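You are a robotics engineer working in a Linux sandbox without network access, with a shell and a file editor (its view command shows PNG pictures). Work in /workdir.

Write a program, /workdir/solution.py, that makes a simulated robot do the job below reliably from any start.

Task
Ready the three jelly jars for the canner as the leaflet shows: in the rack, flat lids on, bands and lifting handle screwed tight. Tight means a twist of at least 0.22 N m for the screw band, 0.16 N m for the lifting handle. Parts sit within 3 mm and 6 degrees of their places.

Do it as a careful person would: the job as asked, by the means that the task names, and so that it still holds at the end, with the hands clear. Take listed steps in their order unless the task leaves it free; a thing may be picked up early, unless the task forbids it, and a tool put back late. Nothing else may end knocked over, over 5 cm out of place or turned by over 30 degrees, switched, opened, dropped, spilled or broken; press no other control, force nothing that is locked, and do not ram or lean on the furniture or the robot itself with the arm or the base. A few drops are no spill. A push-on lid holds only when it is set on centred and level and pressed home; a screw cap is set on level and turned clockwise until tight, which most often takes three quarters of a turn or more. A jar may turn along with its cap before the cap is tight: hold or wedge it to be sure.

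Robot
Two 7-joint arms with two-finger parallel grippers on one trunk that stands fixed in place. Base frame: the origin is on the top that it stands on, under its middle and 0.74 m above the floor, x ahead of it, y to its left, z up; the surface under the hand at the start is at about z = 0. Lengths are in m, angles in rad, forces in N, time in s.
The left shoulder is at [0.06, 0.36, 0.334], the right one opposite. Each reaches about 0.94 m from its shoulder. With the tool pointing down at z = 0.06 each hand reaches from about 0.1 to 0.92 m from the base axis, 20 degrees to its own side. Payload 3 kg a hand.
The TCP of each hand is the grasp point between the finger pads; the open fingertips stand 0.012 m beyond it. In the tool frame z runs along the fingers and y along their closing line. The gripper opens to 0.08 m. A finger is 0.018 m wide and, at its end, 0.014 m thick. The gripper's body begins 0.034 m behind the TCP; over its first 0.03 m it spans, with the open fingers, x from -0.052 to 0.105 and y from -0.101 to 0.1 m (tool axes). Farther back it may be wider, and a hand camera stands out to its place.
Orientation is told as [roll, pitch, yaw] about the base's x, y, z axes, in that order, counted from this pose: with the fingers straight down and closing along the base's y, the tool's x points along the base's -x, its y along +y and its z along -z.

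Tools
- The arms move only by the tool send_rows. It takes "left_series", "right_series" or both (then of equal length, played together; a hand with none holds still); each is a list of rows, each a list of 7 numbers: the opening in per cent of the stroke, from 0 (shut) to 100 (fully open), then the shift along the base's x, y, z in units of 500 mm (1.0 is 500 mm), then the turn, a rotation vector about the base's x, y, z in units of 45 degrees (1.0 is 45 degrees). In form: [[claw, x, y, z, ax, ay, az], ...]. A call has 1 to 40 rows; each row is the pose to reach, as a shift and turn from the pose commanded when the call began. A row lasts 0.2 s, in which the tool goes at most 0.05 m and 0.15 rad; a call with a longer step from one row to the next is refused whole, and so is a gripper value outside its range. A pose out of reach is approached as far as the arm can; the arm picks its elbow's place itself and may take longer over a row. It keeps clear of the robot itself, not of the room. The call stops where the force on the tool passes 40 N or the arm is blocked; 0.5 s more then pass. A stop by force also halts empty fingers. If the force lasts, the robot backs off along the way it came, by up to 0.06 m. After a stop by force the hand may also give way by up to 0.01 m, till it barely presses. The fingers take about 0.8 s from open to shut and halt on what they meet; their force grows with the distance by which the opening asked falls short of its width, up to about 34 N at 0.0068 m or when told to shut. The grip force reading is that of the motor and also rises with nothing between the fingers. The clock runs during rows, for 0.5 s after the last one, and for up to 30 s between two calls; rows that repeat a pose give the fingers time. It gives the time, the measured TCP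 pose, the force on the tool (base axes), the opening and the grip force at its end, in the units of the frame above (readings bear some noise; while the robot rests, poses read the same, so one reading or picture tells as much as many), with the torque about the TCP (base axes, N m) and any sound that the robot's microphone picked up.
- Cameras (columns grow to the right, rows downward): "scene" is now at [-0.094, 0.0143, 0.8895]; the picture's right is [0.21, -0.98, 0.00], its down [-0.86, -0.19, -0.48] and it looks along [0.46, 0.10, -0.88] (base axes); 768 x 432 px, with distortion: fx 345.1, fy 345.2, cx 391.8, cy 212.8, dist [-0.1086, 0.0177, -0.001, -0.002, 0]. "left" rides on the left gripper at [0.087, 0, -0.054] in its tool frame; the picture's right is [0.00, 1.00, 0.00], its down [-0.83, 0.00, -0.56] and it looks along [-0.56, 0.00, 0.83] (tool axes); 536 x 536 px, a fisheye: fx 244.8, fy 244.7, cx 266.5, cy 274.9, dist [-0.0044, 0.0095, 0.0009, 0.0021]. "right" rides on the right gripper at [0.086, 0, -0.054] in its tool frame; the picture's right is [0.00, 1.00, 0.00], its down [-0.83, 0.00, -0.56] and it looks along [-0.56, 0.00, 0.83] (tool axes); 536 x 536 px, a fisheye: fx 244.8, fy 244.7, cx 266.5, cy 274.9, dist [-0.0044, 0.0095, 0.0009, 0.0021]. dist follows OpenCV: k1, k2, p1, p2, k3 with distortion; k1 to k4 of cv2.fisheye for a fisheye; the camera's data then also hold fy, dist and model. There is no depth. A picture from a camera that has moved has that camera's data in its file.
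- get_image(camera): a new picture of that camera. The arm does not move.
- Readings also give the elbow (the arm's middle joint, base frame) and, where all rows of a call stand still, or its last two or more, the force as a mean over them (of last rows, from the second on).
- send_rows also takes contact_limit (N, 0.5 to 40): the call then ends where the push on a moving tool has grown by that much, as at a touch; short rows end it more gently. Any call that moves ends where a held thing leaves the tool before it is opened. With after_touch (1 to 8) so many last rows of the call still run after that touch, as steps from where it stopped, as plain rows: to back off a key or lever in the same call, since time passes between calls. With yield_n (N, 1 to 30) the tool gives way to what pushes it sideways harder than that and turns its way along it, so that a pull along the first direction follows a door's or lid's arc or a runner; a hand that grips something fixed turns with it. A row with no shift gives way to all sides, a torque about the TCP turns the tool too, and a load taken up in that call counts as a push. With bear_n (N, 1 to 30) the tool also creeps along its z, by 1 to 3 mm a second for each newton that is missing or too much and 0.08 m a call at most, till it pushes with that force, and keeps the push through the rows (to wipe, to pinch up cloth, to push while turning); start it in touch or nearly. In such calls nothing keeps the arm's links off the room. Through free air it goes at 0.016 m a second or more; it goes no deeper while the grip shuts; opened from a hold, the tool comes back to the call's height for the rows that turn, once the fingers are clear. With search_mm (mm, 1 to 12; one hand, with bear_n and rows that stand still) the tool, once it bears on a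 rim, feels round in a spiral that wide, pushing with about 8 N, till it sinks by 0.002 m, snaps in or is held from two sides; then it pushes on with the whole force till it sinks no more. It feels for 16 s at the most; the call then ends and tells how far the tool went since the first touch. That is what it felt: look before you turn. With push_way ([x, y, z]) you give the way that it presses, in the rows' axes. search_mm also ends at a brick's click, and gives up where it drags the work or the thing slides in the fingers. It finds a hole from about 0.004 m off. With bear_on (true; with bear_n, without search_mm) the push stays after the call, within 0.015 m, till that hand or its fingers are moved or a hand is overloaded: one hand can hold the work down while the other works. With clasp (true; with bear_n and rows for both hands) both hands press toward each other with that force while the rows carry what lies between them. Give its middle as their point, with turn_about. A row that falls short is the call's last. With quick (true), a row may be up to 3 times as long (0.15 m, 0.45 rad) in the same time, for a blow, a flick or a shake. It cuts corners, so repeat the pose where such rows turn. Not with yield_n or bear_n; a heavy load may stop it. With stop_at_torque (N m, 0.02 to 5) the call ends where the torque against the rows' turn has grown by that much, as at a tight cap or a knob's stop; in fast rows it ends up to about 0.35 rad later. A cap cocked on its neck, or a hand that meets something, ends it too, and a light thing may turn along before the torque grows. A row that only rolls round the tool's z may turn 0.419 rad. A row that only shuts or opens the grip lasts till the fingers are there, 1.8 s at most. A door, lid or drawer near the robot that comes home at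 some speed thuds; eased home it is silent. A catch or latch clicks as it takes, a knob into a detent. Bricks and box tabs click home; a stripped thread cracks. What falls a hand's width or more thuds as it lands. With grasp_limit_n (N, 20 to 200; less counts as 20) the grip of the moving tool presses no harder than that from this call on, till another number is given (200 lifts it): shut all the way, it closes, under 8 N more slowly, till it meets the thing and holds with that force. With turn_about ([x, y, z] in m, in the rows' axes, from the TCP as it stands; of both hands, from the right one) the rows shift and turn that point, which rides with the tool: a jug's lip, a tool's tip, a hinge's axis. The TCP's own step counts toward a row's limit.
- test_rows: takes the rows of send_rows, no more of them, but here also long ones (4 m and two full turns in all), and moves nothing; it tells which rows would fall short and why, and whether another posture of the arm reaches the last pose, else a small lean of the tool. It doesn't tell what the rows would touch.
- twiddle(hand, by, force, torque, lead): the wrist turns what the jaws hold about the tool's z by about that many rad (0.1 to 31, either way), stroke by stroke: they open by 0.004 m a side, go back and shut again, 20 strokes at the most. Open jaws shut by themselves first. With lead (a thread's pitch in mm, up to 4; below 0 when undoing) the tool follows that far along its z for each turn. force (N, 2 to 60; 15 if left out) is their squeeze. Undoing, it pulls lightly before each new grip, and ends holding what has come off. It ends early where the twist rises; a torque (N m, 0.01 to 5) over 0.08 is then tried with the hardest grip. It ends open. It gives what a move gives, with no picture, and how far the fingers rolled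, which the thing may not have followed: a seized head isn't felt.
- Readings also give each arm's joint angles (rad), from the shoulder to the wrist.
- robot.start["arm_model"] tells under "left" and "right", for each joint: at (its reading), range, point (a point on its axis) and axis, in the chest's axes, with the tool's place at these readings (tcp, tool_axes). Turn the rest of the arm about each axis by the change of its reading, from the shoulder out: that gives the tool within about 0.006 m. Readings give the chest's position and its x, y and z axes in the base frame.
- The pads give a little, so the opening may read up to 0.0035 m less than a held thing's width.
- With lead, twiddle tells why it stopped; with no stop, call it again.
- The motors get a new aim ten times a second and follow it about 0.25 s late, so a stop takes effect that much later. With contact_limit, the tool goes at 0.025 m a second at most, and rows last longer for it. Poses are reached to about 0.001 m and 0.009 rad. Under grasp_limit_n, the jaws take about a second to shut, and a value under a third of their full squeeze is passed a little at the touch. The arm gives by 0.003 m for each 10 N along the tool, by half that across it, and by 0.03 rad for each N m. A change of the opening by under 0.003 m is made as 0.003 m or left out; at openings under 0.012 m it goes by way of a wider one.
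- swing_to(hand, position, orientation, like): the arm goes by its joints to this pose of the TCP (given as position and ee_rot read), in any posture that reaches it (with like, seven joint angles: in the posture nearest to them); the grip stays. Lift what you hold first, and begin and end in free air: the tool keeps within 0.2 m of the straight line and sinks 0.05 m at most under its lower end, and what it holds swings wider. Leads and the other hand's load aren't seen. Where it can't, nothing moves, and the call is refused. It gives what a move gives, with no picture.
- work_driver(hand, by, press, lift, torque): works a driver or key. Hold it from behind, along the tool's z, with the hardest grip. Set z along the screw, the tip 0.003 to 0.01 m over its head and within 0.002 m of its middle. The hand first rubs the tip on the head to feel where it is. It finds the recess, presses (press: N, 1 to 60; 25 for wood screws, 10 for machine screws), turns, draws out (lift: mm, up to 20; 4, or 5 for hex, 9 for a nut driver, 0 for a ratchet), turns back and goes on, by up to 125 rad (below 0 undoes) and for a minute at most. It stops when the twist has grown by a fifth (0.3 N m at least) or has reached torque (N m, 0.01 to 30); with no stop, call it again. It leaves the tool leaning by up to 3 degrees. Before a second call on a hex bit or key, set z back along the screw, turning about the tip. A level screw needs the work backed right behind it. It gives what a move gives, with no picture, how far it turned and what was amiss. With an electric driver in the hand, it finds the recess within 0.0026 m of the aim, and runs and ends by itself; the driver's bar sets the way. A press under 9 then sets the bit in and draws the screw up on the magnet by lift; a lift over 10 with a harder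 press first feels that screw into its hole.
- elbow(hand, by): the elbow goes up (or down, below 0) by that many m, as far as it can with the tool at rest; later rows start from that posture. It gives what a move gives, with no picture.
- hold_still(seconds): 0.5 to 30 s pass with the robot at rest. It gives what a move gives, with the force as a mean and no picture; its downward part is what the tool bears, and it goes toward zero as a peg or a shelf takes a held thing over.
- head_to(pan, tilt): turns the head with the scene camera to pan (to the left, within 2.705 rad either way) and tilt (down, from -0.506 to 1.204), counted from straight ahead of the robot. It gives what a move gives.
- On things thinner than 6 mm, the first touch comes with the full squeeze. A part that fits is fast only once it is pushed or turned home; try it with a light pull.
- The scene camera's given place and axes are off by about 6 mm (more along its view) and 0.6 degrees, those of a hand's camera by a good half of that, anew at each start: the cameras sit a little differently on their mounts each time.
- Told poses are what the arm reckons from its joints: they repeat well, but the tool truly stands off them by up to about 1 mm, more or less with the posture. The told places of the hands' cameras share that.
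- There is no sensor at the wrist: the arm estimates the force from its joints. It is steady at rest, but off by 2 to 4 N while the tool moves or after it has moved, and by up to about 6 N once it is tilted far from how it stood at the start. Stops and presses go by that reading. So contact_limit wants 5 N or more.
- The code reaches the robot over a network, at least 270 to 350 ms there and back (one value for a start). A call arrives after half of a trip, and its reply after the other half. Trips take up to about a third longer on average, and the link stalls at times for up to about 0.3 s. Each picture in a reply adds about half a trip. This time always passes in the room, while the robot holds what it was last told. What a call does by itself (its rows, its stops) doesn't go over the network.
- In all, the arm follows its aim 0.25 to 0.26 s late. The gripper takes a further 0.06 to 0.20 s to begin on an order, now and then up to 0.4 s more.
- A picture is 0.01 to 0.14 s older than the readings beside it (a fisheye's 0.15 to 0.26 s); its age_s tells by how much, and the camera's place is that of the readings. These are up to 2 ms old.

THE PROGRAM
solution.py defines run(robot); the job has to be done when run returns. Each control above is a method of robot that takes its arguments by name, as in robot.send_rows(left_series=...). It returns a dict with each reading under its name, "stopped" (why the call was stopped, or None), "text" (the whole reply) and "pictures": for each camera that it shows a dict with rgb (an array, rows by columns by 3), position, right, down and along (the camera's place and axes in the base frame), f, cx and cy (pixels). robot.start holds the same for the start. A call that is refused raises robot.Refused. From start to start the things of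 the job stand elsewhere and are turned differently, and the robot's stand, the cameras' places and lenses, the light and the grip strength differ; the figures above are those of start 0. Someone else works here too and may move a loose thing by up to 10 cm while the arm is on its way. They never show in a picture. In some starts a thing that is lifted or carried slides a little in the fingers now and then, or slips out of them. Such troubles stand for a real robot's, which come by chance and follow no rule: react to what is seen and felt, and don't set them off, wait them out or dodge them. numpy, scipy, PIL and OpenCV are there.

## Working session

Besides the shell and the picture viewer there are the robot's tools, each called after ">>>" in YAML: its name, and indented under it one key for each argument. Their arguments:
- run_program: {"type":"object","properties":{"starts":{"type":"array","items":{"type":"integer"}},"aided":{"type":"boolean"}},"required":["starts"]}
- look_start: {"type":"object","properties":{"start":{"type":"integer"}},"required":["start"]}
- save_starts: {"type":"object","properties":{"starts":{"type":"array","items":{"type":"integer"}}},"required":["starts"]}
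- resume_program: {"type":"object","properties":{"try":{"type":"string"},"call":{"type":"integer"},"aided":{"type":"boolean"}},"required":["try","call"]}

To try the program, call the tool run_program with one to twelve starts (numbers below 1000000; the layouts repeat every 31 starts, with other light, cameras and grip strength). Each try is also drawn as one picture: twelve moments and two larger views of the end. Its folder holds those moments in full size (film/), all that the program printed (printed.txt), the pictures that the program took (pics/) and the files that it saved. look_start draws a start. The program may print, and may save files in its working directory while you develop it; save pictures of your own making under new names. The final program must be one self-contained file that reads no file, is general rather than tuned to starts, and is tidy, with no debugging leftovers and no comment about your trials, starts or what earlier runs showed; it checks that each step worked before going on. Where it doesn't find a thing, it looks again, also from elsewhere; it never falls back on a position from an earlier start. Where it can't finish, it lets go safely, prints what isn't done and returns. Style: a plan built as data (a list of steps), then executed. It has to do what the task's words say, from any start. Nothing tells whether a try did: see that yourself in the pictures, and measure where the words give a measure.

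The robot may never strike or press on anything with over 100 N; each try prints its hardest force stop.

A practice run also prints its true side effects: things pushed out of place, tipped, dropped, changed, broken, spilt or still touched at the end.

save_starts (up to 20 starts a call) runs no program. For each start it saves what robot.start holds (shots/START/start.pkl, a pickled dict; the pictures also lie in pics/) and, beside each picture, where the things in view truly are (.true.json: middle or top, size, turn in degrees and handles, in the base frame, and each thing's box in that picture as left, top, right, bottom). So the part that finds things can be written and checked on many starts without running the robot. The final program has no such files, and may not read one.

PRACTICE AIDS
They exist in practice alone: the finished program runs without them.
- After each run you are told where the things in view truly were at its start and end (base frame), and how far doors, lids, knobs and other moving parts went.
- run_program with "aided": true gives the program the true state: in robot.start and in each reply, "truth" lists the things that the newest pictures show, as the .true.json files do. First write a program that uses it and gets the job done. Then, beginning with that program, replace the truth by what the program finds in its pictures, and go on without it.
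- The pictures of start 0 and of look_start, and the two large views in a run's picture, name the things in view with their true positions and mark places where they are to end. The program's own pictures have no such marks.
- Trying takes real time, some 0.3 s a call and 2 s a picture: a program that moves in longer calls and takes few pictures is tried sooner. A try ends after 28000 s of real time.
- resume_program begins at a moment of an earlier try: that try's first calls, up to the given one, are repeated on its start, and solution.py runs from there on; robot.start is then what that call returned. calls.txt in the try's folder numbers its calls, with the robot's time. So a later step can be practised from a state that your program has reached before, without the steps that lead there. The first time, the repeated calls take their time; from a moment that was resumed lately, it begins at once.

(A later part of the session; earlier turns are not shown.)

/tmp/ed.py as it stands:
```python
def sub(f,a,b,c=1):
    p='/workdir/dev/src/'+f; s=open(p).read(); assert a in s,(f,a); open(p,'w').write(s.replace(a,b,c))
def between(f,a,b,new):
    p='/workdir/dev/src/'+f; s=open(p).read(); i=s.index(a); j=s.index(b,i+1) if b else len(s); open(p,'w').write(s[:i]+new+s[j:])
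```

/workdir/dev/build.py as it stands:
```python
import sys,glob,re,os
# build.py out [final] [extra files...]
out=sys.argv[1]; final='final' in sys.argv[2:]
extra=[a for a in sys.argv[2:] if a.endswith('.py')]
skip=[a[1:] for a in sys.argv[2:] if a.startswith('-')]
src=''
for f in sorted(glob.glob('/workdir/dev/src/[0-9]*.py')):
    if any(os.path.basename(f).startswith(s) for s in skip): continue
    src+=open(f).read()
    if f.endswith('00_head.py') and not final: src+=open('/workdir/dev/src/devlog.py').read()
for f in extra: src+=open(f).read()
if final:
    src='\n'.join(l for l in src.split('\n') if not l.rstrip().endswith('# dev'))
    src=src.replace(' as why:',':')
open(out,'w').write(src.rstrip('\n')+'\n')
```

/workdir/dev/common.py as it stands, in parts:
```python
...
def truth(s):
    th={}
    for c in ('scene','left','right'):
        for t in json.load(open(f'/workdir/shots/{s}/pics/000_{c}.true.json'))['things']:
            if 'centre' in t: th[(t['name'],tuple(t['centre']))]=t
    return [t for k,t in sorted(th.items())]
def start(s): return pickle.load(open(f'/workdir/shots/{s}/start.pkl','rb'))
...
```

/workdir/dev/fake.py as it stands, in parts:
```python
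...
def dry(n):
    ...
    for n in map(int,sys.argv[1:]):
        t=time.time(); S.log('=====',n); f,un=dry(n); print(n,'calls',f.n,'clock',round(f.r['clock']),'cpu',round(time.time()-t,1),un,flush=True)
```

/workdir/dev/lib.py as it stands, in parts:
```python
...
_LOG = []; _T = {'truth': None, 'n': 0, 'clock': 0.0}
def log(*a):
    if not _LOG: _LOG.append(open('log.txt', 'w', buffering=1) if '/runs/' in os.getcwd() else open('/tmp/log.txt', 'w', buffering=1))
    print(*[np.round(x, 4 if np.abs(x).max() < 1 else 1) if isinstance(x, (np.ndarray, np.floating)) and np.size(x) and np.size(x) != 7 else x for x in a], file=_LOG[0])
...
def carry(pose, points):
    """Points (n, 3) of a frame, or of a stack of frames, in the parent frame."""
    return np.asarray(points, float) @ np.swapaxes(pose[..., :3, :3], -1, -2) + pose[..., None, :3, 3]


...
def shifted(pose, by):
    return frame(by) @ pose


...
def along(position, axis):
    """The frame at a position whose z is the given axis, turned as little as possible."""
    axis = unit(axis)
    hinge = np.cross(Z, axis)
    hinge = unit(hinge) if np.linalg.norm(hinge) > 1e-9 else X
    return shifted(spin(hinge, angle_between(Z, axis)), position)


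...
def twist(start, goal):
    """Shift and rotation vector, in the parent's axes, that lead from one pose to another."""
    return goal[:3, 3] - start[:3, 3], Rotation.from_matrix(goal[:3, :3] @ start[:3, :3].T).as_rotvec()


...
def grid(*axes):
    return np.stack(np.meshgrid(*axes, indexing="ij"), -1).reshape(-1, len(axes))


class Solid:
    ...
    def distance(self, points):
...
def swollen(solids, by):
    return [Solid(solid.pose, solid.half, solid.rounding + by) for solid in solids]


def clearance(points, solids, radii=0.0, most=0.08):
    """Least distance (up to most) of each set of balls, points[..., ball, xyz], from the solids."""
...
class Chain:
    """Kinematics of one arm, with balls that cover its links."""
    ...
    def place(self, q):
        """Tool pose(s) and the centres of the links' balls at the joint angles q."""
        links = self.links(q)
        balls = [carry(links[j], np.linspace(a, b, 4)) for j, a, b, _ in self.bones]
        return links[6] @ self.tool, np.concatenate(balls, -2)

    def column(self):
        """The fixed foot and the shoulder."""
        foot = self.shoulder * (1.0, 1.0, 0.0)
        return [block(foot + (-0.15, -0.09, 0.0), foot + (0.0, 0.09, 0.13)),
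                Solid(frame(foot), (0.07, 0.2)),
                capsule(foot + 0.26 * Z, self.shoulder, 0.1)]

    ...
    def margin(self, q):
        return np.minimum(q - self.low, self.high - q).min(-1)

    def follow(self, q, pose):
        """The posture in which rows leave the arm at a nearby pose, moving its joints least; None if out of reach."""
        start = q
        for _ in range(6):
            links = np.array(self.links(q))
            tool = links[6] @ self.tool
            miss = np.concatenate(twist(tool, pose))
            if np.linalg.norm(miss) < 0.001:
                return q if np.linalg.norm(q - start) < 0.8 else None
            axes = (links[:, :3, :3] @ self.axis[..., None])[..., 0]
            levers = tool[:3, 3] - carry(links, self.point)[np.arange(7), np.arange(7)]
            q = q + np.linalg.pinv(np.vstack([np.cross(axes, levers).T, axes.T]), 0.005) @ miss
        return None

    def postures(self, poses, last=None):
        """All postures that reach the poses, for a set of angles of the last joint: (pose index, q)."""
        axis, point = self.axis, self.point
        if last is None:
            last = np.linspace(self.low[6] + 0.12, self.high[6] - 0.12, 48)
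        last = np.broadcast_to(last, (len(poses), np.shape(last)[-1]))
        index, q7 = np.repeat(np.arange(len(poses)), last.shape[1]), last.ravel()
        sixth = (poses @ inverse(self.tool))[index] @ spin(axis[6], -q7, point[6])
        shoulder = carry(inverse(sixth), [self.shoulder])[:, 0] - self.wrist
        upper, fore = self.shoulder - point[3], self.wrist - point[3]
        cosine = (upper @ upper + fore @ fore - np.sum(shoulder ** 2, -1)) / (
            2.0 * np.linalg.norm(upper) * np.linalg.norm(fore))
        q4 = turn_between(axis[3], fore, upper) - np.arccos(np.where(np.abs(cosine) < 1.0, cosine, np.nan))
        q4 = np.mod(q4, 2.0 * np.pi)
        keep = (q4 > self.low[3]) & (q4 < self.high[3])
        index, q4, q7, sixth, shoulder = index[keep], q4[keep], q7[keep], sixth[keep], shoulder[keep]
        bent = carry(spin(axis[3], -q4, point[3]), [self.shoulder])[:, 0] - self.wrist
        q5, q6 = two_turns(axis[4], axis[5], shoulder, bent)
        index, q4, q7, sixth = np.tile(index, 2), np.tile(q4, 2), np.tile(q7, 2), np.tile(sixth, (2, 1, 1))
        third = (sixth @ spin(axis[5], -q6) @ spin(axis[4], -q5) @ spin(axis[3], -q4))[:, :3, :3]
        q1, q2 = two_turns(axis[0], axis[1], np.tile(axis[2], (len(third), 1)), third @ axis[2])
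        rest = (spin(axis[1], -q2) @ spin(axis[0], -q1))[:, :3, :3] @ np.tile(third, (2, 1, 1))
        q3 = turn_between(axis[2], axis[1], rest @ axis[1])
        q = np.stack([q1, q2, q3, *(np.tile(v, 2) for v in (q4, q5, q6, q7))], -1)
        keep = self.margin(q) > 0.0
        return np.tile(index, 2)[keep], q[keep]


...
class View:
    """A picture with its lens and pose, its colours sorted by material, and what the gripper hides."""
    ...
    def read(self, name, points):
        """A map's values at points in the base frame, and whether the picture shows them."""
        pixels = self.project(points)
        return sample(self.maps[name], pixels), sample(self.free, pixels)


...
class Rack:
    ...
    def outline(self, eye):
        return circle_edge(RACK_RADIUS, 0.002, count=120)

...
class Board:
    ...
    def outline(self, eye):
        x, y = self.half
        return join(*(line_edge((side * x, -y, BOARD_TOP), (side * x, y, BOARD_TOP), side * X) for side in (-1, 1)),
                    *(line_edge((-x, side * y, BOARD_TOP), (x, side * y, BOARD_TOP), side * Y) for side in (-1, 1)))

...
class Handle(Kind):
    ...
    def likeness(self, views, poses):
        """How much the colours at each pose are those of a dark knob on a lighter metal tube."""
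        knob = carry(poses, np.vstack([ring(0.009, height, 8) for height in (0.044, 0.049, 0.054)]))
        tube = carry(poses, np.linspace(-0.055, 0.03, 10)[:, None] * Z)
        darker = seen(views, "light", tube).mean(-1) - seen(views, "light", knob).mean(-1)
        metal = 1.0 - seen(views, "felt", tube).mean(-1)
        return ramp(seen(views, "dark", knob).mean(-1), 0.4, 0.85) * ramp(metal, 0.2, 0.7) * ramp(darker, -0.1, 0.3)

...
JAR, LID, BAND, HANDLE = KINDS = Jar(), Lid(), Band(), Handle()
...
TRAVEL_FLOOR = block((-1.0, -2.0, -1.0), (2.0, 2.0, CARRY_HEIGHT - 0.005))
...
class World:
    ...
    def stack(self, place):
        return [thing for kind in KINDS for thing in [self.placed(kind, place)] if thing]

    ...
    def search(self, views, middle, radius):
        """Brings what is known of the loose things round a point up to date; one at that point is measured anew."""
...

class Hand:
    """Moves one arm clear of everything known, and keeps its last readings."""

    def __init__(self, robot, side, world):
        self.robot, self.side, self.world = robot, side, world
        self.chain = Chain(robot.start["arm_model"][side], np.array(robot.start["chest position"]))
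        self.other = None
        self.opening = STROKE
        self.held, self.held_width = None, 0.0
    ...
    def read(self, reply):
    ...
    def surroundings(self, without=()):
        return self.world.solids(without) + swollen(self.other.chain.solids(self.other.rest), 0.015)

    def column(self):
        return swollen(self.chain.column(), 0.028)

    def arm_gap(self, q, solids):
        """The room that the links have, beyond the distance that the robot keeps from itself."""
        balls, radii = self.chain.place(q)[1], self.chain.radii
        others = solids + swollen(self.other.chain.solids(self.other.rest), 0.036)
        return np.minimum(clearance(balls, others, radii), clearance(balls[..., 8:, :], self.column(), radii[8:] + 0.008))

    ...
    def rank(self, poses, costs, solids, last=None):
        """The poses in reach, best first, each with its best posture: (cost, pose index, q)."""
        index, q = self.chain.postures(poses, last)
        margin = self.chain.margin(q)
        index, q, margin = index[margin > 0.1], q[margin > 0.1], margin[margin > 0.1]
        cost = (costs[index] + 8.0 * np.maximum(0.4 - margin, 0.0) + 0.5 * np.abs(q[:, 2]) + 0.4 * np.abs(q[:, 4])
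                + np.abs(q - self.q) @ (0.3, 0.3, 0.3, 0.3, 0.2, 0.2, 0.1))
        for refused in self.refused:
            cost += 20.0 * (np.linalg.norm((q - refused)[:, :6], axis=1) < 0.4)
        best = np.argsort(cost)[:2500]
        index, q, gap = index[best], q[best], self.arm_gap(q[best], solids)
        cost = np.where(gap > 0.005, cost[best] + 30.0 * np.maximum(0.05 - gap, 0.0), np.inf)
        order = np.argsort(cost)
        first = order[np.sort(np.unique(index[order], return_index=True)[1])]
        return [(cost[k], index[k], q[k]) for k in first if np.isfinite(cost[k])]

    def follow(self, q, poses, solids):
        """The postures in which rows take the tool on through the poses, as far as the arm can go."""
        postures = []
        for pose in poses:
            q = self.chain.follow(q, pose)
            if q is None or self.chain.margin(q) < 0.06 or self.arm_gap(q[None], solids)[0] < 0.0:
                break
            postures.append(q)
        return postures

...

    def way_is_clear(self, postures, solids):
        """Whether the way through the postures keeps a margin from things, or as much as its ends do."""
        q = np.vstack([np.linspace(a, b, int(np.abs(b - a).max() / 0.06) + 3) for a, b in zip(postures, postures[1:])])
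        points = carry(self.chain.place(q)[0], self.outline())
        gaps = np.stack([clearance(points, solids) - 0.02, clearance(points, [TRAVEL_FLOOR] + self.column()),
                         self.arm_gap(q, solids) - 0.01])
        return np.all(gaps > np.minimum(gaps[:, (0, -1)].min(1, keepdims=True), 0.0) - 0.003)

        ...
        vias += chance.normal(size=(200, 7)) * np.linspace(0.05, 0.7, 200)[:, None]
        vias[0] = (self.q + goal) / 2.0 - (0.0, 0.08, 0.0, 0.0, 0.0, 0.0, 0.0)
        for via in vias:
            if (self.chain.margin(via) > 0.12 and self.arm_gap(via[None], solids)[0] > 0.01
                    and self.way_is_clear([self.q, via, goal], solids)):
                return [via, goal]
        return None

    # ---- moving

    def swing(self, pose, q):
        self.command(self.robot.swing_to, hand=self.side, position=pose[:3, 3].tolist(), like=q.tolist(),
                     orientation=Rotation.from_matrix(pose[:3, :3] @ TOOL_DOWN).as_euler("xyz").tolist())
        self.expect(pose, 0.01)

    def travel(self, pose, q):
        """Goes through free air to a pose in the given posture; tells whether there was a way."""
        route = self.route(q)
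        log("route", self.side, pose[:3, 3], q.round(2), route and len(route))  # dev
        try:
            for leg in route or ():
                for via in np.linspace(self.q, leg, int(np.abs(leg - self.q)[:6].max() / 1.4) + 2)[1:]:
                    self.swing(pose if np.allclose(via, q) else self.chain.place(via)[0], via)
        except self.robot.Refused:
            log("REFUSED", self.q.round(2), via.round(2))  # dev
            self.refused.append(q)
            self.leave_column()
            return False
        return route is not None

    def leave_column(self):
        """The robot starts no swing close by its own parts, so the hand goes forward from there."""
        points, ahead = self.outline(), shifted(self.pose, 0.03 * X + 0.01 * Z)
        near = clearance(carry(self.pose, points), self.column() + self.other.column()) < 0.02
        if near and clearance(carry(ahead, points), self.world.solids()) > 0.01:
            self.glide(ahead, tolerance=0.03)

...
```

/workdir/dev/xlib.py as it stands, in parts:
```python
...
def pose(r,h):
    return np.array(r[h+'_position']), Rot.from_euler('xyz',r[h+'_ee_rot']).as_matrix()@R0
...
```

```bash
cd /workdir; python3 - <<'E'
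import re
s=open('dev/fake.py').read()
s=s.replace("t=time.time(); S.log('=====',n);","t=time.time(); S._LOG[:]=[open(f'/tmp/dry{n}.txt','w',buffering=1)];")
s=s.replace("s.n+=1\n","s.n+=1; S._T['n']=0\n")
open('dev/fake.py','w').write(s)
E
export OMP_NUM_THREADS=1 OPENBLAS_NUM_THREADS=1; (timeout 570 python3 dev/fake.py 1 3 9 12 > /tmp/a.txt 2>&1 &  timeout 570 python3 dev/fake.py 18 22 15 >/tmp/b.txt 2>&1; wait); for n in 1 12 9 18 3; do echo == $n; grep -n -m1 -B14 TROUBLE /tmp/dry$n.txt | sed 's/, /,/g'| cut -c1-200; done
```

```text
== 1
71-     option left pitch -44 h 0.012 open 0.065 cost 6.8 + 3.7
72-     option left pitch -48 h 0.012 open 0.074 cost 5.1 + 3.9
73-     option left pitch -48 h 0.012 open 0.065 cost 6.6 + 3.9
74-     option left pitch -40 h 0.012 open 0.074 cost 5.5 + 3.6
75-     option left pitch -40 h 0.012 open 0.065 cost 7.0 + 3.6
76-     option left pitch -52 h 0.012 open 0.074 cost 5.1 + 4.4
77-     option left pitch -52 h 0.012 open 0.065 cost 6.6 + 4.4
78-     option left pitch -36 h 0.012 open 0.074 cost 5.6 + 2.9
79-     option left pitch -36 h 0.012 open 0.065 cost 7.1 + 2.9
80-route right [ 0.44 -0.56  0.34] [-0.51 -0.36  0.03  2.43  0.01  1.07 -0.49] 1
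81-  #0 r 70.2 [0.4863950747173159,-0.2792402202733974,0.2144884243609133] [0.023315722513093606,-0.014946801615600247,0.7883699854671415] F [0.0,0.0,0.0] Tz 0.0 w 0.068 q [0.27,-0.15,-0.09,2.58,0.02,
82-  #0 r 73.1 [0.44,-0.56,0.34] [0.0,0.0,0.0] F [0.0,0.0,0.0] Tz 0.0 w 0.068 q [-0.51,-0.36,0.03,2.43,0.01,1.07,-0.49] 
83-  #0 l 74.4 [0.44,0.24,0.34] [0.0,0.0,-1.5707963267948963] F [0.0,0.0,0.0] Tz 0.0 w 0.074 q [-0.09,-0.5,0.37,2.52,0.19,1.1,-1.43] 
84-route left [0.4697 0.2552 0.0993] [ 0.62  0.55 -0.66  2.17  0.9   1.51  0.21] None
85:TROUBLE the left arm has no clear way
== 12
68-     high 0.0
69-  #0 r 69.8 [0.32589997681739313,-0.06479344371029085,0.04599999999993959] [-2.5176801209392252e-06,1.9318839044046854e-06,1.3089969389944787] F [0.0,0.0,0.0] Tz 0.0 w 0.068 q [0.37,0.3,0.35,2.68,-
70-  #0 r 71.5 [0.32589989954203696,-0.06479334300308599,0.08599999999973817] [-2.5176801210502475e-06,1.9318839044046854e-06,1.3089969389944787] F [0.0,0.0,0.0] Tz 0.0 w 0.068 q [0.22,0.15,0.56,2.72,
71-  #0 r 72.8 [0.32589989954203696,-0.06479334300308599,0.10599999999973818] [-2.5176801210502475e-06,1.9318839044046854e-06,1.3089969389944787] F [0.0,0.0,0.0] Tz 0.0 w 0.068 q [0.17,0.07,0.65,2.73,
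72-STEP jar 3 into the rack
73-PLAN jar [0.498 0.162 0.037] tilt 19 2
74-     option left pitch -4 h 0.012 open 0.074 cost 3.6 + 2.9
75-     option left pitch -4 h 0.012 open 0.065 cost 4.8 + 2.9
76-     option left pitch -8 h 0.012 open 0.074 cost 3.4 + 3.5
77-     option left pitch -8 h 0.012 open 0.065 cost 4.9 + 3.5
78-route right [ 0.44 -0.56  0.34] [-0.52 -0.36  0.03  2.43  0.01  1.07 -0.49] 1
79-  #0 r 75.6 [0.44,-0.56,0.34] [0.0,0.0,0.0] F [0.0,0.0,0.0] Tz 0.0 w 0.068 q [-0.52,-0.36,0.03,2.43,0.01,1.07,-0.49] 
80-  #0 l 76.9 [0.36,0.24,0.34] [0.0,0.0,0.0] F [0.0,0.0,0.0] Tz 0.0 w 0.074 q [-0.28,-0.87,0.57,2.69,0.45,1.27,-0.03] 
81-route left [0.5191 0.1535 0.1157] [ 0.8   0.37 -0.38  2.17  0.19  0.91 -0.73] None
82:TROUBLE the left arm has no clear way
== 9
344-  #0 r 389.4 [0.27729512947560775,-0.1027899991360062,0.11390255717726189] [-1.0024587552281972e-06,0.0698149021910619,1.0471974812677431] F [0.0,0.0,0.0] Tz 0.0 w 0.07 q [0.91,-0.1,-0.04,2.88,-0.
345-  #0 r 390.7 [0.27729512947560775,-0.1027899991360062,0.13390255717726188] [-1.0024587552281972e-06,0.0698149021910619,1.0471974812677431] F [0.0,0.0,0.0] Tz 0.0 w 0.07 q [0.91,-0.18,-0.04,2.88,-0
346-STEP screw band of jar 3 tight
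347-     screwing left 30 0.9 0.0304 [ 1.74  0.45 -0.55  2.32  0.51  0.48  1.81] [ 0.56  0.44  0.52  2.32 -0.48  0.47 -3.29]
348-     screwing left 30 1.0 0.0291 [ 1.75  0.45 -0.56  2.32  0.52  0.49  1.73] [ 0.57  0.44  0.51  2.33 -0.47  0.47 -3.36]
349-     screwing left 30 -0.1 0.0509 [ 1.56  0.41 -0.38  2.33  0.35  0.45  1.79] [ 0.39  0.5   0.69  2.31 -0.65  0.52 -3.3 ]
350-     screwing left 30 0.1 0.0585 [ 1.34  0.38 -0.18  2.34  0.16  0.43  1.79] [ 0.21  0.6   0.86  2.29 -0.84  0.61 -3.31]
351-     screwing right 27 4.1 0.0323 [ 0.61  0.06  0.24  2.92 -0.08  0.17 -3.38] [ 1.14  0.06 -0.25  2.92  0.08  0.17  1.71]
352-     screwing right 27 4.2 0.0323 [ 0.71  0.05  0.14  2.92 -0.04  0.17 -3.27] [ 1.26  0.06 -0.36  2.92  0.12  0.17  1.82]
353-     screwing right 28 4.3 0.0327 [ 1.2   0.06 -0.31  2.92  0.1   0.17 -3.24] [ 2.05  0.14 -1.03  2.89  0.58  0.22  1.82]
354-route right [ 0.44 -0.56  0.34] [-0.51 -0.36  0.03  2.43  0.01  1.07 -0.49] 1
355-  #0 r 393.5 [0.451816677662883,-0.2855408308087997,0.2271467230496078] [0.002879158712415786,0.03531467729557303,0.519459653052597] F [0.0,0.0,0.0] Tz 0.0 w 0.07 q [0.2,-0.27,-0.01,2.66,-0.01,0.7
356-  #0 r 396.2 [0.44,-0.56,0.34] [0.0,0.0,0.0] F [0.0,0.0,0.0] Tz 0.0 w 0.07 q [-0.51,-0.36,0.03,2.43,0.01,1.07,-0.49] 
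357-route left [ 0.2759 -0.1052  0.144 ] [ 1.64  0.23 -0.49  2.35  0.2   0.59  1.9 ] None
358:TROUBLE the left arm has no clear way
== 18
70-     option right pitch -60 h 0.012 open 0.065 cost 10.7 + 12.7
71-     option left pitch -64 h 0.012 open 0.065 cost 11.8 + 12.5
72-     option right pitch -64 h 0.012 open 0.065 cost 10.1 + 12.9
73-     option left pitch -68 h 0.012 open 0.065 cost 11.4 + 12.7
74-  #0 r 70.2 [0.3286902589514053,0.035206629884404705,0.1059025620102005] [2.0049172668734627e-06,-0.06981317011123522,3.1415925137338356] F [0.0,0.0,0.0] Tz 0.0 w 0.065 q [0.88,0.23,0.08,2.45,0.08,
75-route right [0.1326 0.1112 0.1132] [ 1.1   0.26  0.17  2.39 -2.25  0.04 -0.38] 1
76-  #0 r 73.5 [0.2610030676479693,0.12189328460402094,0.12652120257310817] [-0.10155827353980729,0.38999632039351195,-2.854737701642465] F [0.0,0.0,0.0] Tz 0.0 w 0.065 q [0.99,0.25,0.13,2.42,-1.08,0.
77-  #0 r 76.8 [0.13255341733833753,0.11120314542304699,0.11320515512717662] [-0.28973185948460833,0.4372325831121735,-2.4764324300898037] F [0.0,0.0,0.0] Tz 0.0 w 0.065 q [1.1,0.26,0.17,2.39,-2.25,0.
78-  #0 r 78.1 [0.13255341733833753,0.11120314542304699,0.08777178672848987] [-0.28973185948460833,0.4372325831121735,-2.4764324300898037] F [0.0,0.0,0.0] Tz 0.0 w 0.065 q [1.05,0.34,0.24,2.36,-2.37,0
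79-  #0 r 79.4 [0.1346977033994241,0.118331669882197,0.07474926100085463] [-0.289731859484061,0.4372325831122361,-2.4764324300895715] F [0.0,0.0,0.0] Tz 0.0 w 0.065 q [1.04,0.39,0.25,2.33,-2.39,0.12,-
80-  #0 r 82.7 [0.1425600856232514,0.14446959289879505,0.027000000000023998] [-0.289731859484061,0.4372325831122361,-2.4764324300895715] F [0.0,0.0,0.0] Tz 0.0 w 0.065 q [1.03,0.57,0.27,2.2,-2.44,0.17
81-  #0 r 84.0 [0.1425600856232514,0.14446959289879505,0.027000000000023998] [-0.28973185948406077,0.4372325831122361,-2.476432430089571] F [0.0,0.0,0.0] Tz 0.0 w 0.054 q [1.03,0.57,0.27,2.2,-2.44,0.1
82-  #0 r 85.9 [0.1425600856232514,0.14446959289879505,0.11107999730982704] [-0.289731859484061,0.43723258311223656,-2.4764324300895706] F [0.0,0.0,0.0] Tz 0.0 w 0.054 q [1.21,0.33,0.05,2.29,-2.13,0.0
83-route right [0.294  0.3646 0.112 ] [ 1.2   0.79  0.06  1.63 -0.41  0.3  -2.59] None
84:TROUBLE the right arm has no way to put the jar down
== 3
39-PLAN jar [0.327 0.463 0.037] tilt 18 1
40-     option left pitch -4 h 0.012 open 0.074 cost 4.8 + 6.9
41-     option left pitch -4 h 0.012 open 0.065 cost 6.3 + 6.9
42-     option left pitch 4 h 0.012 open 0.074 cost 5.0 + 6.7
43-     option left pitch 4 h 0.012 open 0.065 cost 6.5 + 6.7
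44-  #0 l 36.5 [0.4042000269176302,0.19000020445969923,0.10599999999959066] [-3.931917293309439e-06,-5.176467317014044e-07,-0.2617993877985178] F [0.0,0.0,0.0] Tz 0.0 w 0.074 q [0.58,0.03,-0.12,2.78,0
45-route left [0.3081 0.4546 0.1163] [ 0.28 -0.07 -0.43  2.81  2.61 -0.19 -2.36] 1
46-  #0 l 39.9 [0.4515140567999486,0.3674519663383128,0.13110225597986935] [-0.15873667047709794,-0.3233649925850821,0.08141621276059077] F [0.0,0.0,0.0] Tz 0.0 w 0.074 q [0.43,-0.02,-0.28,2.79,1.31,0
47-  #0 l 43.4 [0.3081431761303721,0.4546010257224671,0.11633337903475069] [2.220446049250313e-16,-0.24434609528431328,0.4190283979744959] F [0.0,0.0,0.0] Tz 0.0 w 0.074 q [0.28,-0.07,-0.43,2.81,2.61,
48-  #0 l 44.7 [0.31145805534807297,0.4560774984028659,0.10177894314062824] [-1.3877787807814457e-15,-0.24434609528431284,0.4190283979744991] F [0.0,0.0,0.0] Tz 0.0 w 0.074 q [0.27,-0.01,-0.42,2.8,2.6
49-  #0 l 48.0 [0.32361261247965706,0.4614912315643346,0.04841267819552263] [-1.3877787807814457e-15,-0.24434609528431284,0.4190283979744991] F [0.0,0.0,0.0] Tz 0.0 w 0.074 q [0.27,0.23,-0.42,2.74,2.6
50-  #0 l 49.3 [0.32361261247965706,0.4614912315643346,0.04841267819552263] [-1.3877787807814457e-15,-0.24434609528431261,0.4190283979744992] F [0.0,0.0,0.0] Tz 0.0 w 0.054 q [0.27,0.23,-0.42,2.74,2.6
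51-FAKE no ik
52-  #0 l 51.2 [0.32361261247965706,0.4614912315643346,0.09132578362160737] [-1.4155343563970746e-15,-0.24434609528431261,0.4190283979744993] F [0.0,0.0,0.0] Tz 0.0 w 0.054 q [0.13,0.05,-0.25,2.78,2.4
53:TROUBLE the left hand did not get where it was sent (it fell short)
```

```bash
cd /workdir; cat > /tmp/dbg.py <<'E'
import sys; sys.path.insert(0,'/workdir/dev')
import fake; from fake import *
_route=Hand.route
def route(s,goal):
    r=_route(s,goal)
    if r is None:
        solids=s.surroundings(); q=np.linspace(s.q,goal,13)
        points=carry(s.chain.place(q)[0],s.outline())
        print('from',s.q.round(2),'to',goal.round(2))
        print('tcp',s.chain.place(q)[0][:,:3,3].round(2).tolist())
        for row in (clearance(points, solids) - 0.02, clearance(points, [TRAVEL_FLOOR] + s.column()), s.arm_gap(q, solids) - 0.01): print(row.round(3))
        balls=s.chain.place(q)[1]
        for i,so in enumerate(solids+swollen(s.other.chain.solids(s.other.rest), 0.036)):
            c=clearance(balls,[so],s.chain.radii)
            if c.min()<0.015: print('arm',i,so.pose[:3,3].round(2),c.round(3), np.argmin((so.distance(balls)-s.chain.radii).min(0)))
        raise SystemExit
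    return r
Hand.route=route
dry(int(sys.argv[1]))
E
export OMP_NUM_THREADS=1; for n in 1 12 9 18; do echo == $n; python3 /tmp/dbg.py $n; done
```

```text
== 1
from [ 0.58  0.45  0.08  1.35 -0.03  1.34  0.65] to [-0.21 -0.52  0.48  2.51  0.26  1.12  0.09]
tcp [[0.62, -0.05, 0.37], [0.61, -0.02, 0.38], [0.6, 0.0, 0.39], [0.59, 0.03, 0.4], [0.58, 0.05, 0.4], [0.56, 0.08, 0.4], [0.55, 0.1, 0.4], [0.53, 0.12, 0.4], [0.51, 0.14, 0.39], [0.5, 0.17, 0.38], [0.48, 0.19, 0.37], [0.46, 0.21, 0.36], [0.44, 0.24, 0.34]]
[0.041 0.049 0.056 0.06  0.06  0.06  0.06  0.06  0.06  0.06  0.06  0.06  0.06 ]
[0.08 0.08 0.08 0.08 0.08 0.08 0.08 0.08 0.08 0.08 0.08 0.08 0.08]
[ 0.024  0.009 -0.006 -0.027 -0.046 -0.06  -0.051 -0.032 -0.011  0.015  0.036  0.04   0.032]
arm 7 [0.32 0.96 1.23] [ 0.034  0.028  0.023  0.006 -0.009 -0.021 -0.029 -0.022 -0.001  0.025  0.053  0.057  0.042] 7
arm 8 [0.21 0.94 0.74] [ 0.039  0.019  0.004 -0.017 -0.036 -0.05  -0.041 -0.015  0.013  0.036  0.046  0.05   0.06 ] 7
== 12
from [ 0.95  0.44 -0.01  2.1   0.01  0.6   0.67] to [-0.22 -0.52  0.48  2.51  0.26  1.11  0.09]
tcp [[0.4, -0.11, 0.11], [0.42, -0.09, 0.14], [0.44, -0.06, 0.16], [0.45, -0.03, 0.19], [0.46, 0.0, 0.22], [0.47, 0.03, 0.24], [0.47, 0.06, 0.26], [0.47, 0.09, 0.28], [0.47, 0.12, 0.3], [0.47, 0.15, 0.31], [0.46, 0.18, 0.33], [0.45, 0.21, 0.33], [0.44, 0.24, 0.34]]
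[0.011 0.04  0.06  0.06  0.06  0.06  0.06  0.06  0.06  0.06  0.06  0.06  0.06 ]
[0.014 0.043 0.07  0.08  0.08  0.08  0.08  0.08  0.08  0.08  0.08  0.08  0.08 ]
[ 0.047  0.037  0.023  0.005 -0.02  -0.041 -0.047 -0.03  -0.013  0.013  0.037  0.04   0.032]
arm 7 [0.32 0.96 1.23] [ 0.057  0.047  0.039  0.035  0.018 -0.002 -0.017 -0.02  -0.003  0.023  0.051  0.058  0.042] 7
arm 8 [0.21 0.94 0.74] [ 0.077  0.052  0.033  0.015 -0.01  -0.031 -0.037 -0.017  0.01   0.038  0.047  0.05   0.06 ] 7
== 9
from [ 0.07 -0.52  0.03  2.57  0.02  1.1   0.09] to [ 1.64  0.23 -0.49  2.35  0.2   0.59  1.9 ]
tcp [[0.44, 0.32, 0.34], [0.45, 0.28, 0.33], [0.45, 0.24, 0.31], [0.45, 0.2, 0.3], [0.45, 0.16, 0.28], [0.44, 0.12, 0.27], [0.42, 0.08, 0.25], [0.41, 0.04, 0.23], [0.39, 0.01, 0.21], [0.36, -0.02, 0.2], [0.34, -0.05, 0.18], [0.31, -0.08, 0.16], [0.28, -0.11, 0.14]]
[0.034 0.06  0.06  0.06  0.06  0.052 0.045 0.048 0.06  0.06  0.06  0.055 0.037]
[0.08  0.08  0.08  0.08  0.08  0.08  0.08  0.08  0.08  0.08  0.08  0.067 0.052]
[ 0.002  0.011 -0.003 -0.025 -0.041 -0.051 -0.035 -0.013  0.013  0.031  0.047  0.063  0.07 ]
arm 7 [0.27 1.01 1.23] [ 0.012  0.035  0.007 -0.015 -0.024 -0.013  0.005  0.027  0.045  0.054  0.063  0.073  0.08 ] 7
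arm 8 [0.16 0.99 0.74] [ 0.022  0.021  0.017 -0.006 -0.031 -0.041 -0.025 -0.003  0.023  0.041  0.057  0.077  0.08 ] 7
== 18
from [ 1.21  0.33  0.05  2.29 -2.13  0.   -0.49] to [ 1.2   0.79  0.06  1.63 -0.41  0.3  -2.59]
tcp [[0.14, 0.14, 0.11], [0.15, 0.17, 0.11], [0.16, 0.2, 0.12], [0.17, 0.23, 0.12], [0.19, 0.25, 0.12], [0.2, 0.27, 0.13], [0.22, 0.29, 0.13], [0.23, 0.31, 0.13], [0.25, 0.32, 0.13], [0.26, 0.34, 0.12], [0.27, 0.35, 0.12], [0.28, 0.36, 0.12], [0.29, 0.36, 0.11]]
[ 0.036  0.011 -0.011 -0.029 -0.044 -0.054 -0.056 -0.049 -0.04  -0.033 -0.024 -0.013 -0.002]
[0.005 0.008 0.012 0.015 0.017 0.019 0.02  0.02  0.019 0.017 0.014 0.01  0.005]
[ 0.025  0.032  0.042  0.021  0.004 -0.008 -0.015 -0.018 -0.018 -0.015 -0.01  -0.002 -0.002]
arm 35 [0.06 0.36 0.3 ] [0.08  0.08  0.073 0.052 0.035 0.023 0.016 0.013 0.013 0.016 0.021 0.029 0.029] 18
arm 45 [0.06 0.36 0.3 ] [ 0.075  0.069  0.052  0.031  0.014  0.002 -0.005 -0.008 -0.008 -0.005 -0.     0.008  0.008] 18
arm 51 [0.44 0.32 0.39] [0.08  0.08  0.08  0.08  0.08  0.071 0.056 0.043 0.031 0.021 0.013 0.009 0.008] 12
```

```bash
cd /workdir; grep -n -m1 -B8 -A3 TROUBLE /tmp/dry3.txt | sed 's/, /,/g; s/\(\.[0-9]\{3\}\)[0-9]*/\1/g'| cut -c1-220; python3 -c "
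import sys; sys.path.insert(0,'dev')
from common import *
print(start(3)['arm_model']['left']['range'])"; grep -c . /tmp/dry4.txt; 
```

```text
45-route left [0.308 0.454 0.116] [ 0.28 -0.07 -0.43  2.81  2.61 -0.19 -2.36] 1
46-  #0 l 39.9 [0.451,0.367,0.131] [-0.158,-0.323,0.081] F [0.0,0.0,0.0] Tz 0.0 w 0.074 q [0.43,-0.02,-0.28,2.79,1.31,0.08,-1.09] 
47-  #0 l 43.4 [0.308,0.454,0.116] [2.220e-16,-0.244,0.419] F [0.0,0.0,0.0] Tz 0.0 w 0.074 q [0.28,-0.07,-0.43,2.81,2.61,-0.19,-2.36] 
48-  #0 l 44.7 [0.311,0.456,0.101] [-1.387e-15,-0.244,0.419] F [0.0,0.0,0.0] Tz 0.0 w 0.074 q [0.27,-0.01,-0.42,2.8,2.6,-0.13,-2.34] 
49-  #0 l 48.0 [0.323,0.461,0.048] [-1.387e-15,-0.244,0.419] F [0.0,0.0,0.0] Tz 0.0 w 0.074 q [0.27,0.23,-0.42,2.74,2.64,0.05,-2.34] 
50-  #0 l 49.3 [0.323,0.461,0.048] [-1.387e-15,-0.244,0.419] F [0.0,0.0,0.0] Tz 0.0 w 0.054 q [0.27,0.23,-0.42,2.74,2.64,0.05,-2.34] 
51-FAKE no ik
52-  #0 l 51.2 [0.323,0.461,0.091] [-1.415e-15,-0.244,0.419] F [0.0,0.0,0.0] Tz 0.0 w 0.054 q [0.13,0.05,-0.25,2.78,2.47,-0.1,-2.18] 
53:TROUBLE the left hand did not get where it was sent (it fell short)
54-FAKE no ik
55-  #0 l 52.7 [0.323,0.461,0.091] [-1.443e-15,-0.244,0.419] F [0.0,0.0,0.0] Tz 0.0 w 0.054 q [0.13,0.05,-0.25,2.78,2.47,-0.1,-2.18] 
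56-TROUBLE the left hand did not get where it was sent (it fell short)
[[-2.86234, 2.86234], [-1.72788, 1.72788], [-2.86234, 2.86234], [0.10472, 3.03687], [-2.86234, 2.86234], [-0.57596, 3.12414], [-3.64774, 2.07694]]grep: /tmp/dry4.txt: No such file or directory
```

```bash
cd /workdir; cat > /tmp/sv.py <<'E'
import sys,re,glob; sys.path.insert(0,'/workdir/dev')
from common import *
from lib import *
s=start(0); C=Chain(s['arm_model']['left'],np.array(s['chest position']))
def sv(q):
    links=np.array(C.links(np.array(q))); tool=links[6]@C.tool
    axes = (links[:, :3, :3] @ C.axis[..., None])[..., 0]
    levers = tool[:3, 3] - carry(links, C.point)[np.arange(7), np.arange(7)]
    return np.linalg.svd(np.vstack([np.cross(axes, levers).T, axes.T]))[1][-1]
for q in ([0.13,0.05,-0.25,2.78,2.47,-0.1,-2.18],[0.27,0.23,-0.42,2.74,2.64,0.05,-2.34],[0.28,-0.07,-0.43,2.81,2.61,-0.19,-2.36],[0.61,0.06,0.24,2.92,-0.08,0.17,-3.38],[0.58,0.03,-0.12,2.78,0,0.3,0],[1.56,0.41,-0.38,2.33,0.35,0.45,1.79],[1.21,0.33,0.05,2.29,-2.13,0.,-0.49]): print(q,sv(q))
A=[]
for f in glob.glob('/workdir/runs/02*/log.txt')+glob.glob('/workdir/runs/01[89]*/log.txt'):
    for l in open(f):
        m=re.search(r' q (\[[^\]]*\])',l)
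        if m:
            q=[float(x) for x in re.findall(r'-?\d+\.?\d*',m.group(1))]
            if len(q)==7: A.append((sv(q),q,f[14:26]))
A.sort(); print(len(A),np.percentile([a[0] for a in A],[0,1,5,25,50]))
for a in A[:8]: print(a)
E
python3 /tmp/sv.py
```

```text
[0.13, 0.05, -0.25, 2.78, 2.47, -0.1, -2.18] 0.016462431973806077
[0.27, 0.23, -0.42, 2.74, 2.64, 0.05, -2.34] 0.08759108295809973
[0.28, -0.07, -0.43, 2.81, 2.61, -0.19, -2.36] 0.026594408210499142
[0.61, 0.06, 0.24, 2.92, -0.08, 0.17, -3.38] 0.07515786911116115
[0.58, 0.03, -0.12, 2.78, 0, 0.3, 0] 0.16115286371904491
[1.56, 0.41, -0.38, 2.33, 0.35, 0.45, 1.79] 0.18316135297998318
[1.21, 0.33, 0.05, 2.29, -2.13, 0.0, -0.49] 0.05817498312131024
512 [0.0586 0.1043 0.1415 0.1859 0.2049]
(np.float64(0.058595563765991975), [0.13, 0.22, 0.24, 2.65, -0.57, 0.03, 0.44], '018_start18/')
(np.float64(0.05968484881013477), [0.09, 0.17, 0.27, 2.71, -0.46, 0.08, 0.49], '018_start18/')
(np.float64(0.07395240289006344), [-0.82, -0.39, 1.75, 2.64, 0.33, 0.99, -0.48], '018_start1/l')
(np.float64(0.08253133636436953), [-0.28, -0.21, 1.07, 2.62, 0.31, 0.66, 0.11], '018_start24/')
(np.float64(0.08780674983403113), [1.57, 0.3, -1.09, 2.52, 0.3, 0.77, -0.49], '018_start1/l')
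(np.float64(0.10404328572769622), [-0.02, -0.22, 1.05, 2.58, 0.29, 1.23, -0.01], '018_start24/')
(np.float64(0.10599764129492491), [1.58, 0.22, -1.06, 2.35, 0.3, 1.22, 0.0], '018_start24/')
(np.float64(0.1081071950446813), [1.32, 0.04, -0.86, 2.66, -0.09, 0.97, -0.14], '018_start18/')
```

```bash
cd /workdir; python3 - <<'E'
import sys; sys.path.insert(0,'/tmp')
from ed import *
between('20_arm.py','    def follow(self, q, pose):','    def postures(self','''    def slopes(self, q):
        """Tool pose(s), and how the tool shifts and turns with each joint."""
        links = np.stack(self.links(q), -3)
        tool, turned = links[..., 6, :, :] @ self.tool, links[..., :3, :3]
        axes, pivots = (turned @ self.axis[..., None])[..., 0], (turned @ self.point[..., None])[..., 0]
        levers = tool[..., None, :3, 3] - pivots - links[..., :3, 3]
        return tool, np.swapaxes(np.concatenate([np.cross(axes, levers), axes], -1), -1, -2)

    def agility(self, q):
        """Near zero in postures from which the tool cannot move every way."""
        return np.linalg.svd(self.slopes(q)[1], compute_uv=False)[..., -1]

    def follow(self, q, pose):
        """The posture in which rows leave the arm at a nearby pose, moving its joints least; None if out of reach."""
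        start = q
        for _ in range(6):
            tool, slopes = self.slopes(q)
            miss = np.concatenate(twist(tool, pose))
            if np.linalg.norm(miss) < 0.001:
                return q if np.linalg.norm(q - start) < 0.8 else None
            q = q + np.linalg.pinv(slopes, 0.005) @ miss
        return None

''')
sub('50_hand.py','''        cost = np.where(gap > 0.005, cost[best] + 30.0 * np.maximum(0.05 - gap, 0.0), np.inf)
''','''        cost = cost[best] + 30.0 * np.maximum(0.05 - gap, 0.0) + 50.0 * np.maximum(0.11 - self.chain.agility(q), 0.0)
        cost[gap < 0.005] = np.inf
''')
sub('50_hand.py','''            if q is None or self.chain.margin(q) < 0.06 or self.arm_gap(q[None], solids)[0] < 0.0:
                break
''','''            if q is None or self.chain.margin(q) < 0.06 or self.chain.agility(q) < 0.05:
                break
            if self.arm_gap(q[None], solids)[0] < 0.0:
                break
''')
between('50_hand.py','    def way_is_clear(','    # ---- moving','''    def spare_room(self, q, solids):
        """For each posture, what is left beyond the margins at the hand, under it, at the links and at the joints."""
        points = carry(self.chain.place(q)[0], self.outline())
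        return np.stack([clearance(points, solids) - 0.02, clearance(points, [TRAVEL_FLOOR] + self.column()),
                         self.arm_gap(q, solids) - 0.01, 0.1 * (self.chain.margin(q) - 0.12)], -1)

    def route(self, goal):
        """Postures that lead from here to the goal, keeping the margins as far as both ends do; None if none do."""
        solids = self.surroundings()
        least = np.minimum(self.spare_room(np.array([self.q, goal]), solids).min(0), 0.0) - 0.003

        def advance(a, b):
            q = np.linspace(a, b, int(np.abs(b - a).max() / 0.06) + 3)
            clear = (self.spare_room(q, solids) > least).all(-1)
            return b if clear.all() else q[int(0.7 * np.argmin(clear))]

        return find_path(self.q, goal, advance)

''')
sub('50_hand.py','''class Hand:''','''def find_path(start, goal, advance):
    """Grows a tree from each end till they meet. advance(a, b) tells how far the straight way is clear."""
    chance, trees = np.random.default_rng(0), ([[start]], [[goal]])
    for tries in range(400):
        spread = 0.25 + tries / 500.0 if tries else 0.0
        target = start + chance.random() * (goal - start) + spread * chance.normal(size=len(start))
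        for tree in trees[::(-1) ** tries]:
            branch = min(tree, key=lambda branch: np.linalg.norm(branch[-1] - target))
            target = advance(branch[-1], target)
            tree.append(branch + [target])
        if trees[0][-1][-1] is trees[1][-1][-1]:
            path, ahead = [start], trees[0][-1][1:] + trees[1][-1][-2::-1]
            while ahead:
                last = next((k for k in range(len(ahead) - 1, 0, -1) if advance(path[-1], ahead[k]) is ahead[k]), 0)
                path, ahead = path + [ahead[last]], ahead[last + 1:]
            return path[1:]
    return None


class Hand:''')
between('50_hand.py','    def travel(','    def leave_column','''    def travel(self, pose, q):
        """Goes through free air to a pose in the given posture; tells whether there was a way."""
        route = self.route(q)
        log("route", self.side, pose[:3, 3], q.round(2), route and len(route))  # dev
        try:
            for leg in route or ():
                for via in np.linspace(self.q, leg, int(np.abs(leg - self.q)[:6].max() / 1.4) + 2)[1:]:
                    self.swing(pose if np.allclose(via, q) else self.chain.place(via)[0], via)
        except self.robot.Refused:
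            log("REFUSED", self.q.round(2), via.round(2))  # dev
            route = None
            self.leave_column()
        if route is None:
            self.refused.append(q)
        return route is not None

''')
E
python3 dev/build.py dev/lib.py; cat > dev/dry.sh <<'E'
#!/bin/bash
export OMP_NUM_THREADS=1 OPENBLAS_NUM_THREADS=1
cd /workdir; python3 dev/build.py dev/lib.py
echo "$@" | tr ' ' '\n' | xargs -P2 -I{} sh -c 'timeout 500 python3 dev/fake.py {} 2>&1 | uniq -c | cut -c1-170'
E
chmod +x dev/dry.sh; dev/dry.sh 1 3 9 12 18 22 15 4
```

```text
      7 Trying again: there is no room to grasp a handle
      1 1 calls 230 clock 516 cpu 51.2 ['lifting handle onto the stud', 'lifting handle tight']
      7 Trying again: there is no room to grasp a handle
      1 9 calls 204 clock 464 cpu 29.4 ['lifting handle onto the stud', 'lifting handle tight']
      1 3 calls 284 clock 675 cpu 112.2 []
      1 12 calls 273 clock 656 cpu 35.6 []
      7 Trying again: there is no room to grasp a handle
      1 18 calls 243 clock 538 cpu 62.6 ['lifting handle onto the stud', 'lifting handle tight']
      1 22 calls 314 clock 670 cpu 134.4 ['lifting handle onto the stud', 'lifting handle tight']
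      1 15 calls 286 clock 684 cpu 85.7 []
      1 4 calls 338 clock 786 cpu 172.7 []
```

```bash
cd /workdir; cat > /tmp/hy.py <<'E'
import sys; sys.path.insert(0,'/workdir/dev')
from common import *
from lib import *
import lib
for n in range(31):
    t=[t for t in truth(n) if 'handle' in t['name']][0]
    if not t['tilt']: continue
    s=start(n); V=[View(s['pictures']['scene'])]
    tl=np.radians(t['tilt']); out=[]
    for d in (0,90,180,270):
        a=np.radians(t['yaw']+d); p=along(np.array(t['centre']),[np.sin(tl)*np.cos(a),np.sin(tl)*np.sin(a),np.cos(tl)])
        P=shifted(p,grid((-.008,0,.008),(-.008,0,.008),(0,)))
        out.append(HANDLE.likeness(V,P).max())
    print(n,t['centre'],t['yaw'],t['tilt'],np.round(out,2))
E
python3 /tmp/hy.py
```

```text
1 [0.524, 0.063, 0.013] 170.0 85 [0.   0.   0.68 0.  ]
2 [0.317, 0.417, 0.024] -115.0 85 [0. 0. 0. 0.]
3 [0.397, 0.431, 0.021] 32.0 80 [0. 0. 0. 1.]
4 [0.51, 0.444, 0.019] -60.0 78 [0.   0.   0.   0.64]
5 [0.454, 0.071, 0.019] -146.0 78 [0.   0.   0.   0.75]
6 [0.499, 0.515, 0.012] 93.0 85 [0.   0.06 0.   0.2 ]
7 [0.504, 0.251, 0.013] 65.0 84 [0.   0.22 0.   1.  ]
8 [0.451, 0.446, 0.019] -125.0 92 [0. 0. 0. 1.]
9 [0.452, 0.081, 0.02] 136.0 93 [0.   1.   0.   0.07]
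10 [0.415, 0.437, 0.019] -137.0 92 [0.   0.   0.   0.79]
11 [0.499, 0.183, 0.019] -147.0 93 [0.  0.1 0.  1. ]
12 [0.216, 0.031, 0.019] 164.0 78 [0.   0.   0.   0.91]
13 [0.486, 0.132, 0.02] -128.0 94 [0.   0.05 0.   1.  ]
14 [0.355, 0.443, 0.019] 156.0 93 [0. 0. 0. 1.]
15 [0.387, 0.202, 0.012] 84.0 85 [0.   0.72 0.   0.  ]
16 [0.501, 0.138, 0.02] 92.0 94 [0.   0.19 0.   1.  ]
17 [0.496, 0.428, 0.02] -137.0 94 [0.   0.19 0.   1.  ]
18 [0.495, 0.131, 0.019] -143.0 78 [0.   0.   0.   0.78]
19 [0.43, 0.412, 0.023] 31.0 83 [0.   0.17 0.   1.  ]
20 [0.462, 0.416, 0.019] -23.0 90 [0. 1. 0. 0.]
21 [0.409, 0.086, 0.018] -74.0 92 [0.  0.  0.  0.6]
22 [0.581, 0.16, 0.012] -178.0 85 [0.   0.72 0.   0.  ]
23 [0.499, 0.243, 0.019] 54.0 92 [0.   0.45 0.   1.  ]
24 [0.361, 0.152, 0.019] -1.0 78 [0.   0.06 0.   1.  ]
25 [0.51, 0.455, 0.019] 30.0 84 [0.   0.24 0.   0.97]
26 [0.378, 0.133, 0.019] 135.0 93 [0. 0. 0. 1.]
27 [0.315, 0.353, 0.021] -155.0 81 [0.   0.2  0.   0.58]
28 [0.418, 0.292, 0.012] 83.0 85 [0.   0.   0.   0.53]
30 [0.495, 0.041, 0.02] -136.0 78 [0.   0.   0.   0.18]
```

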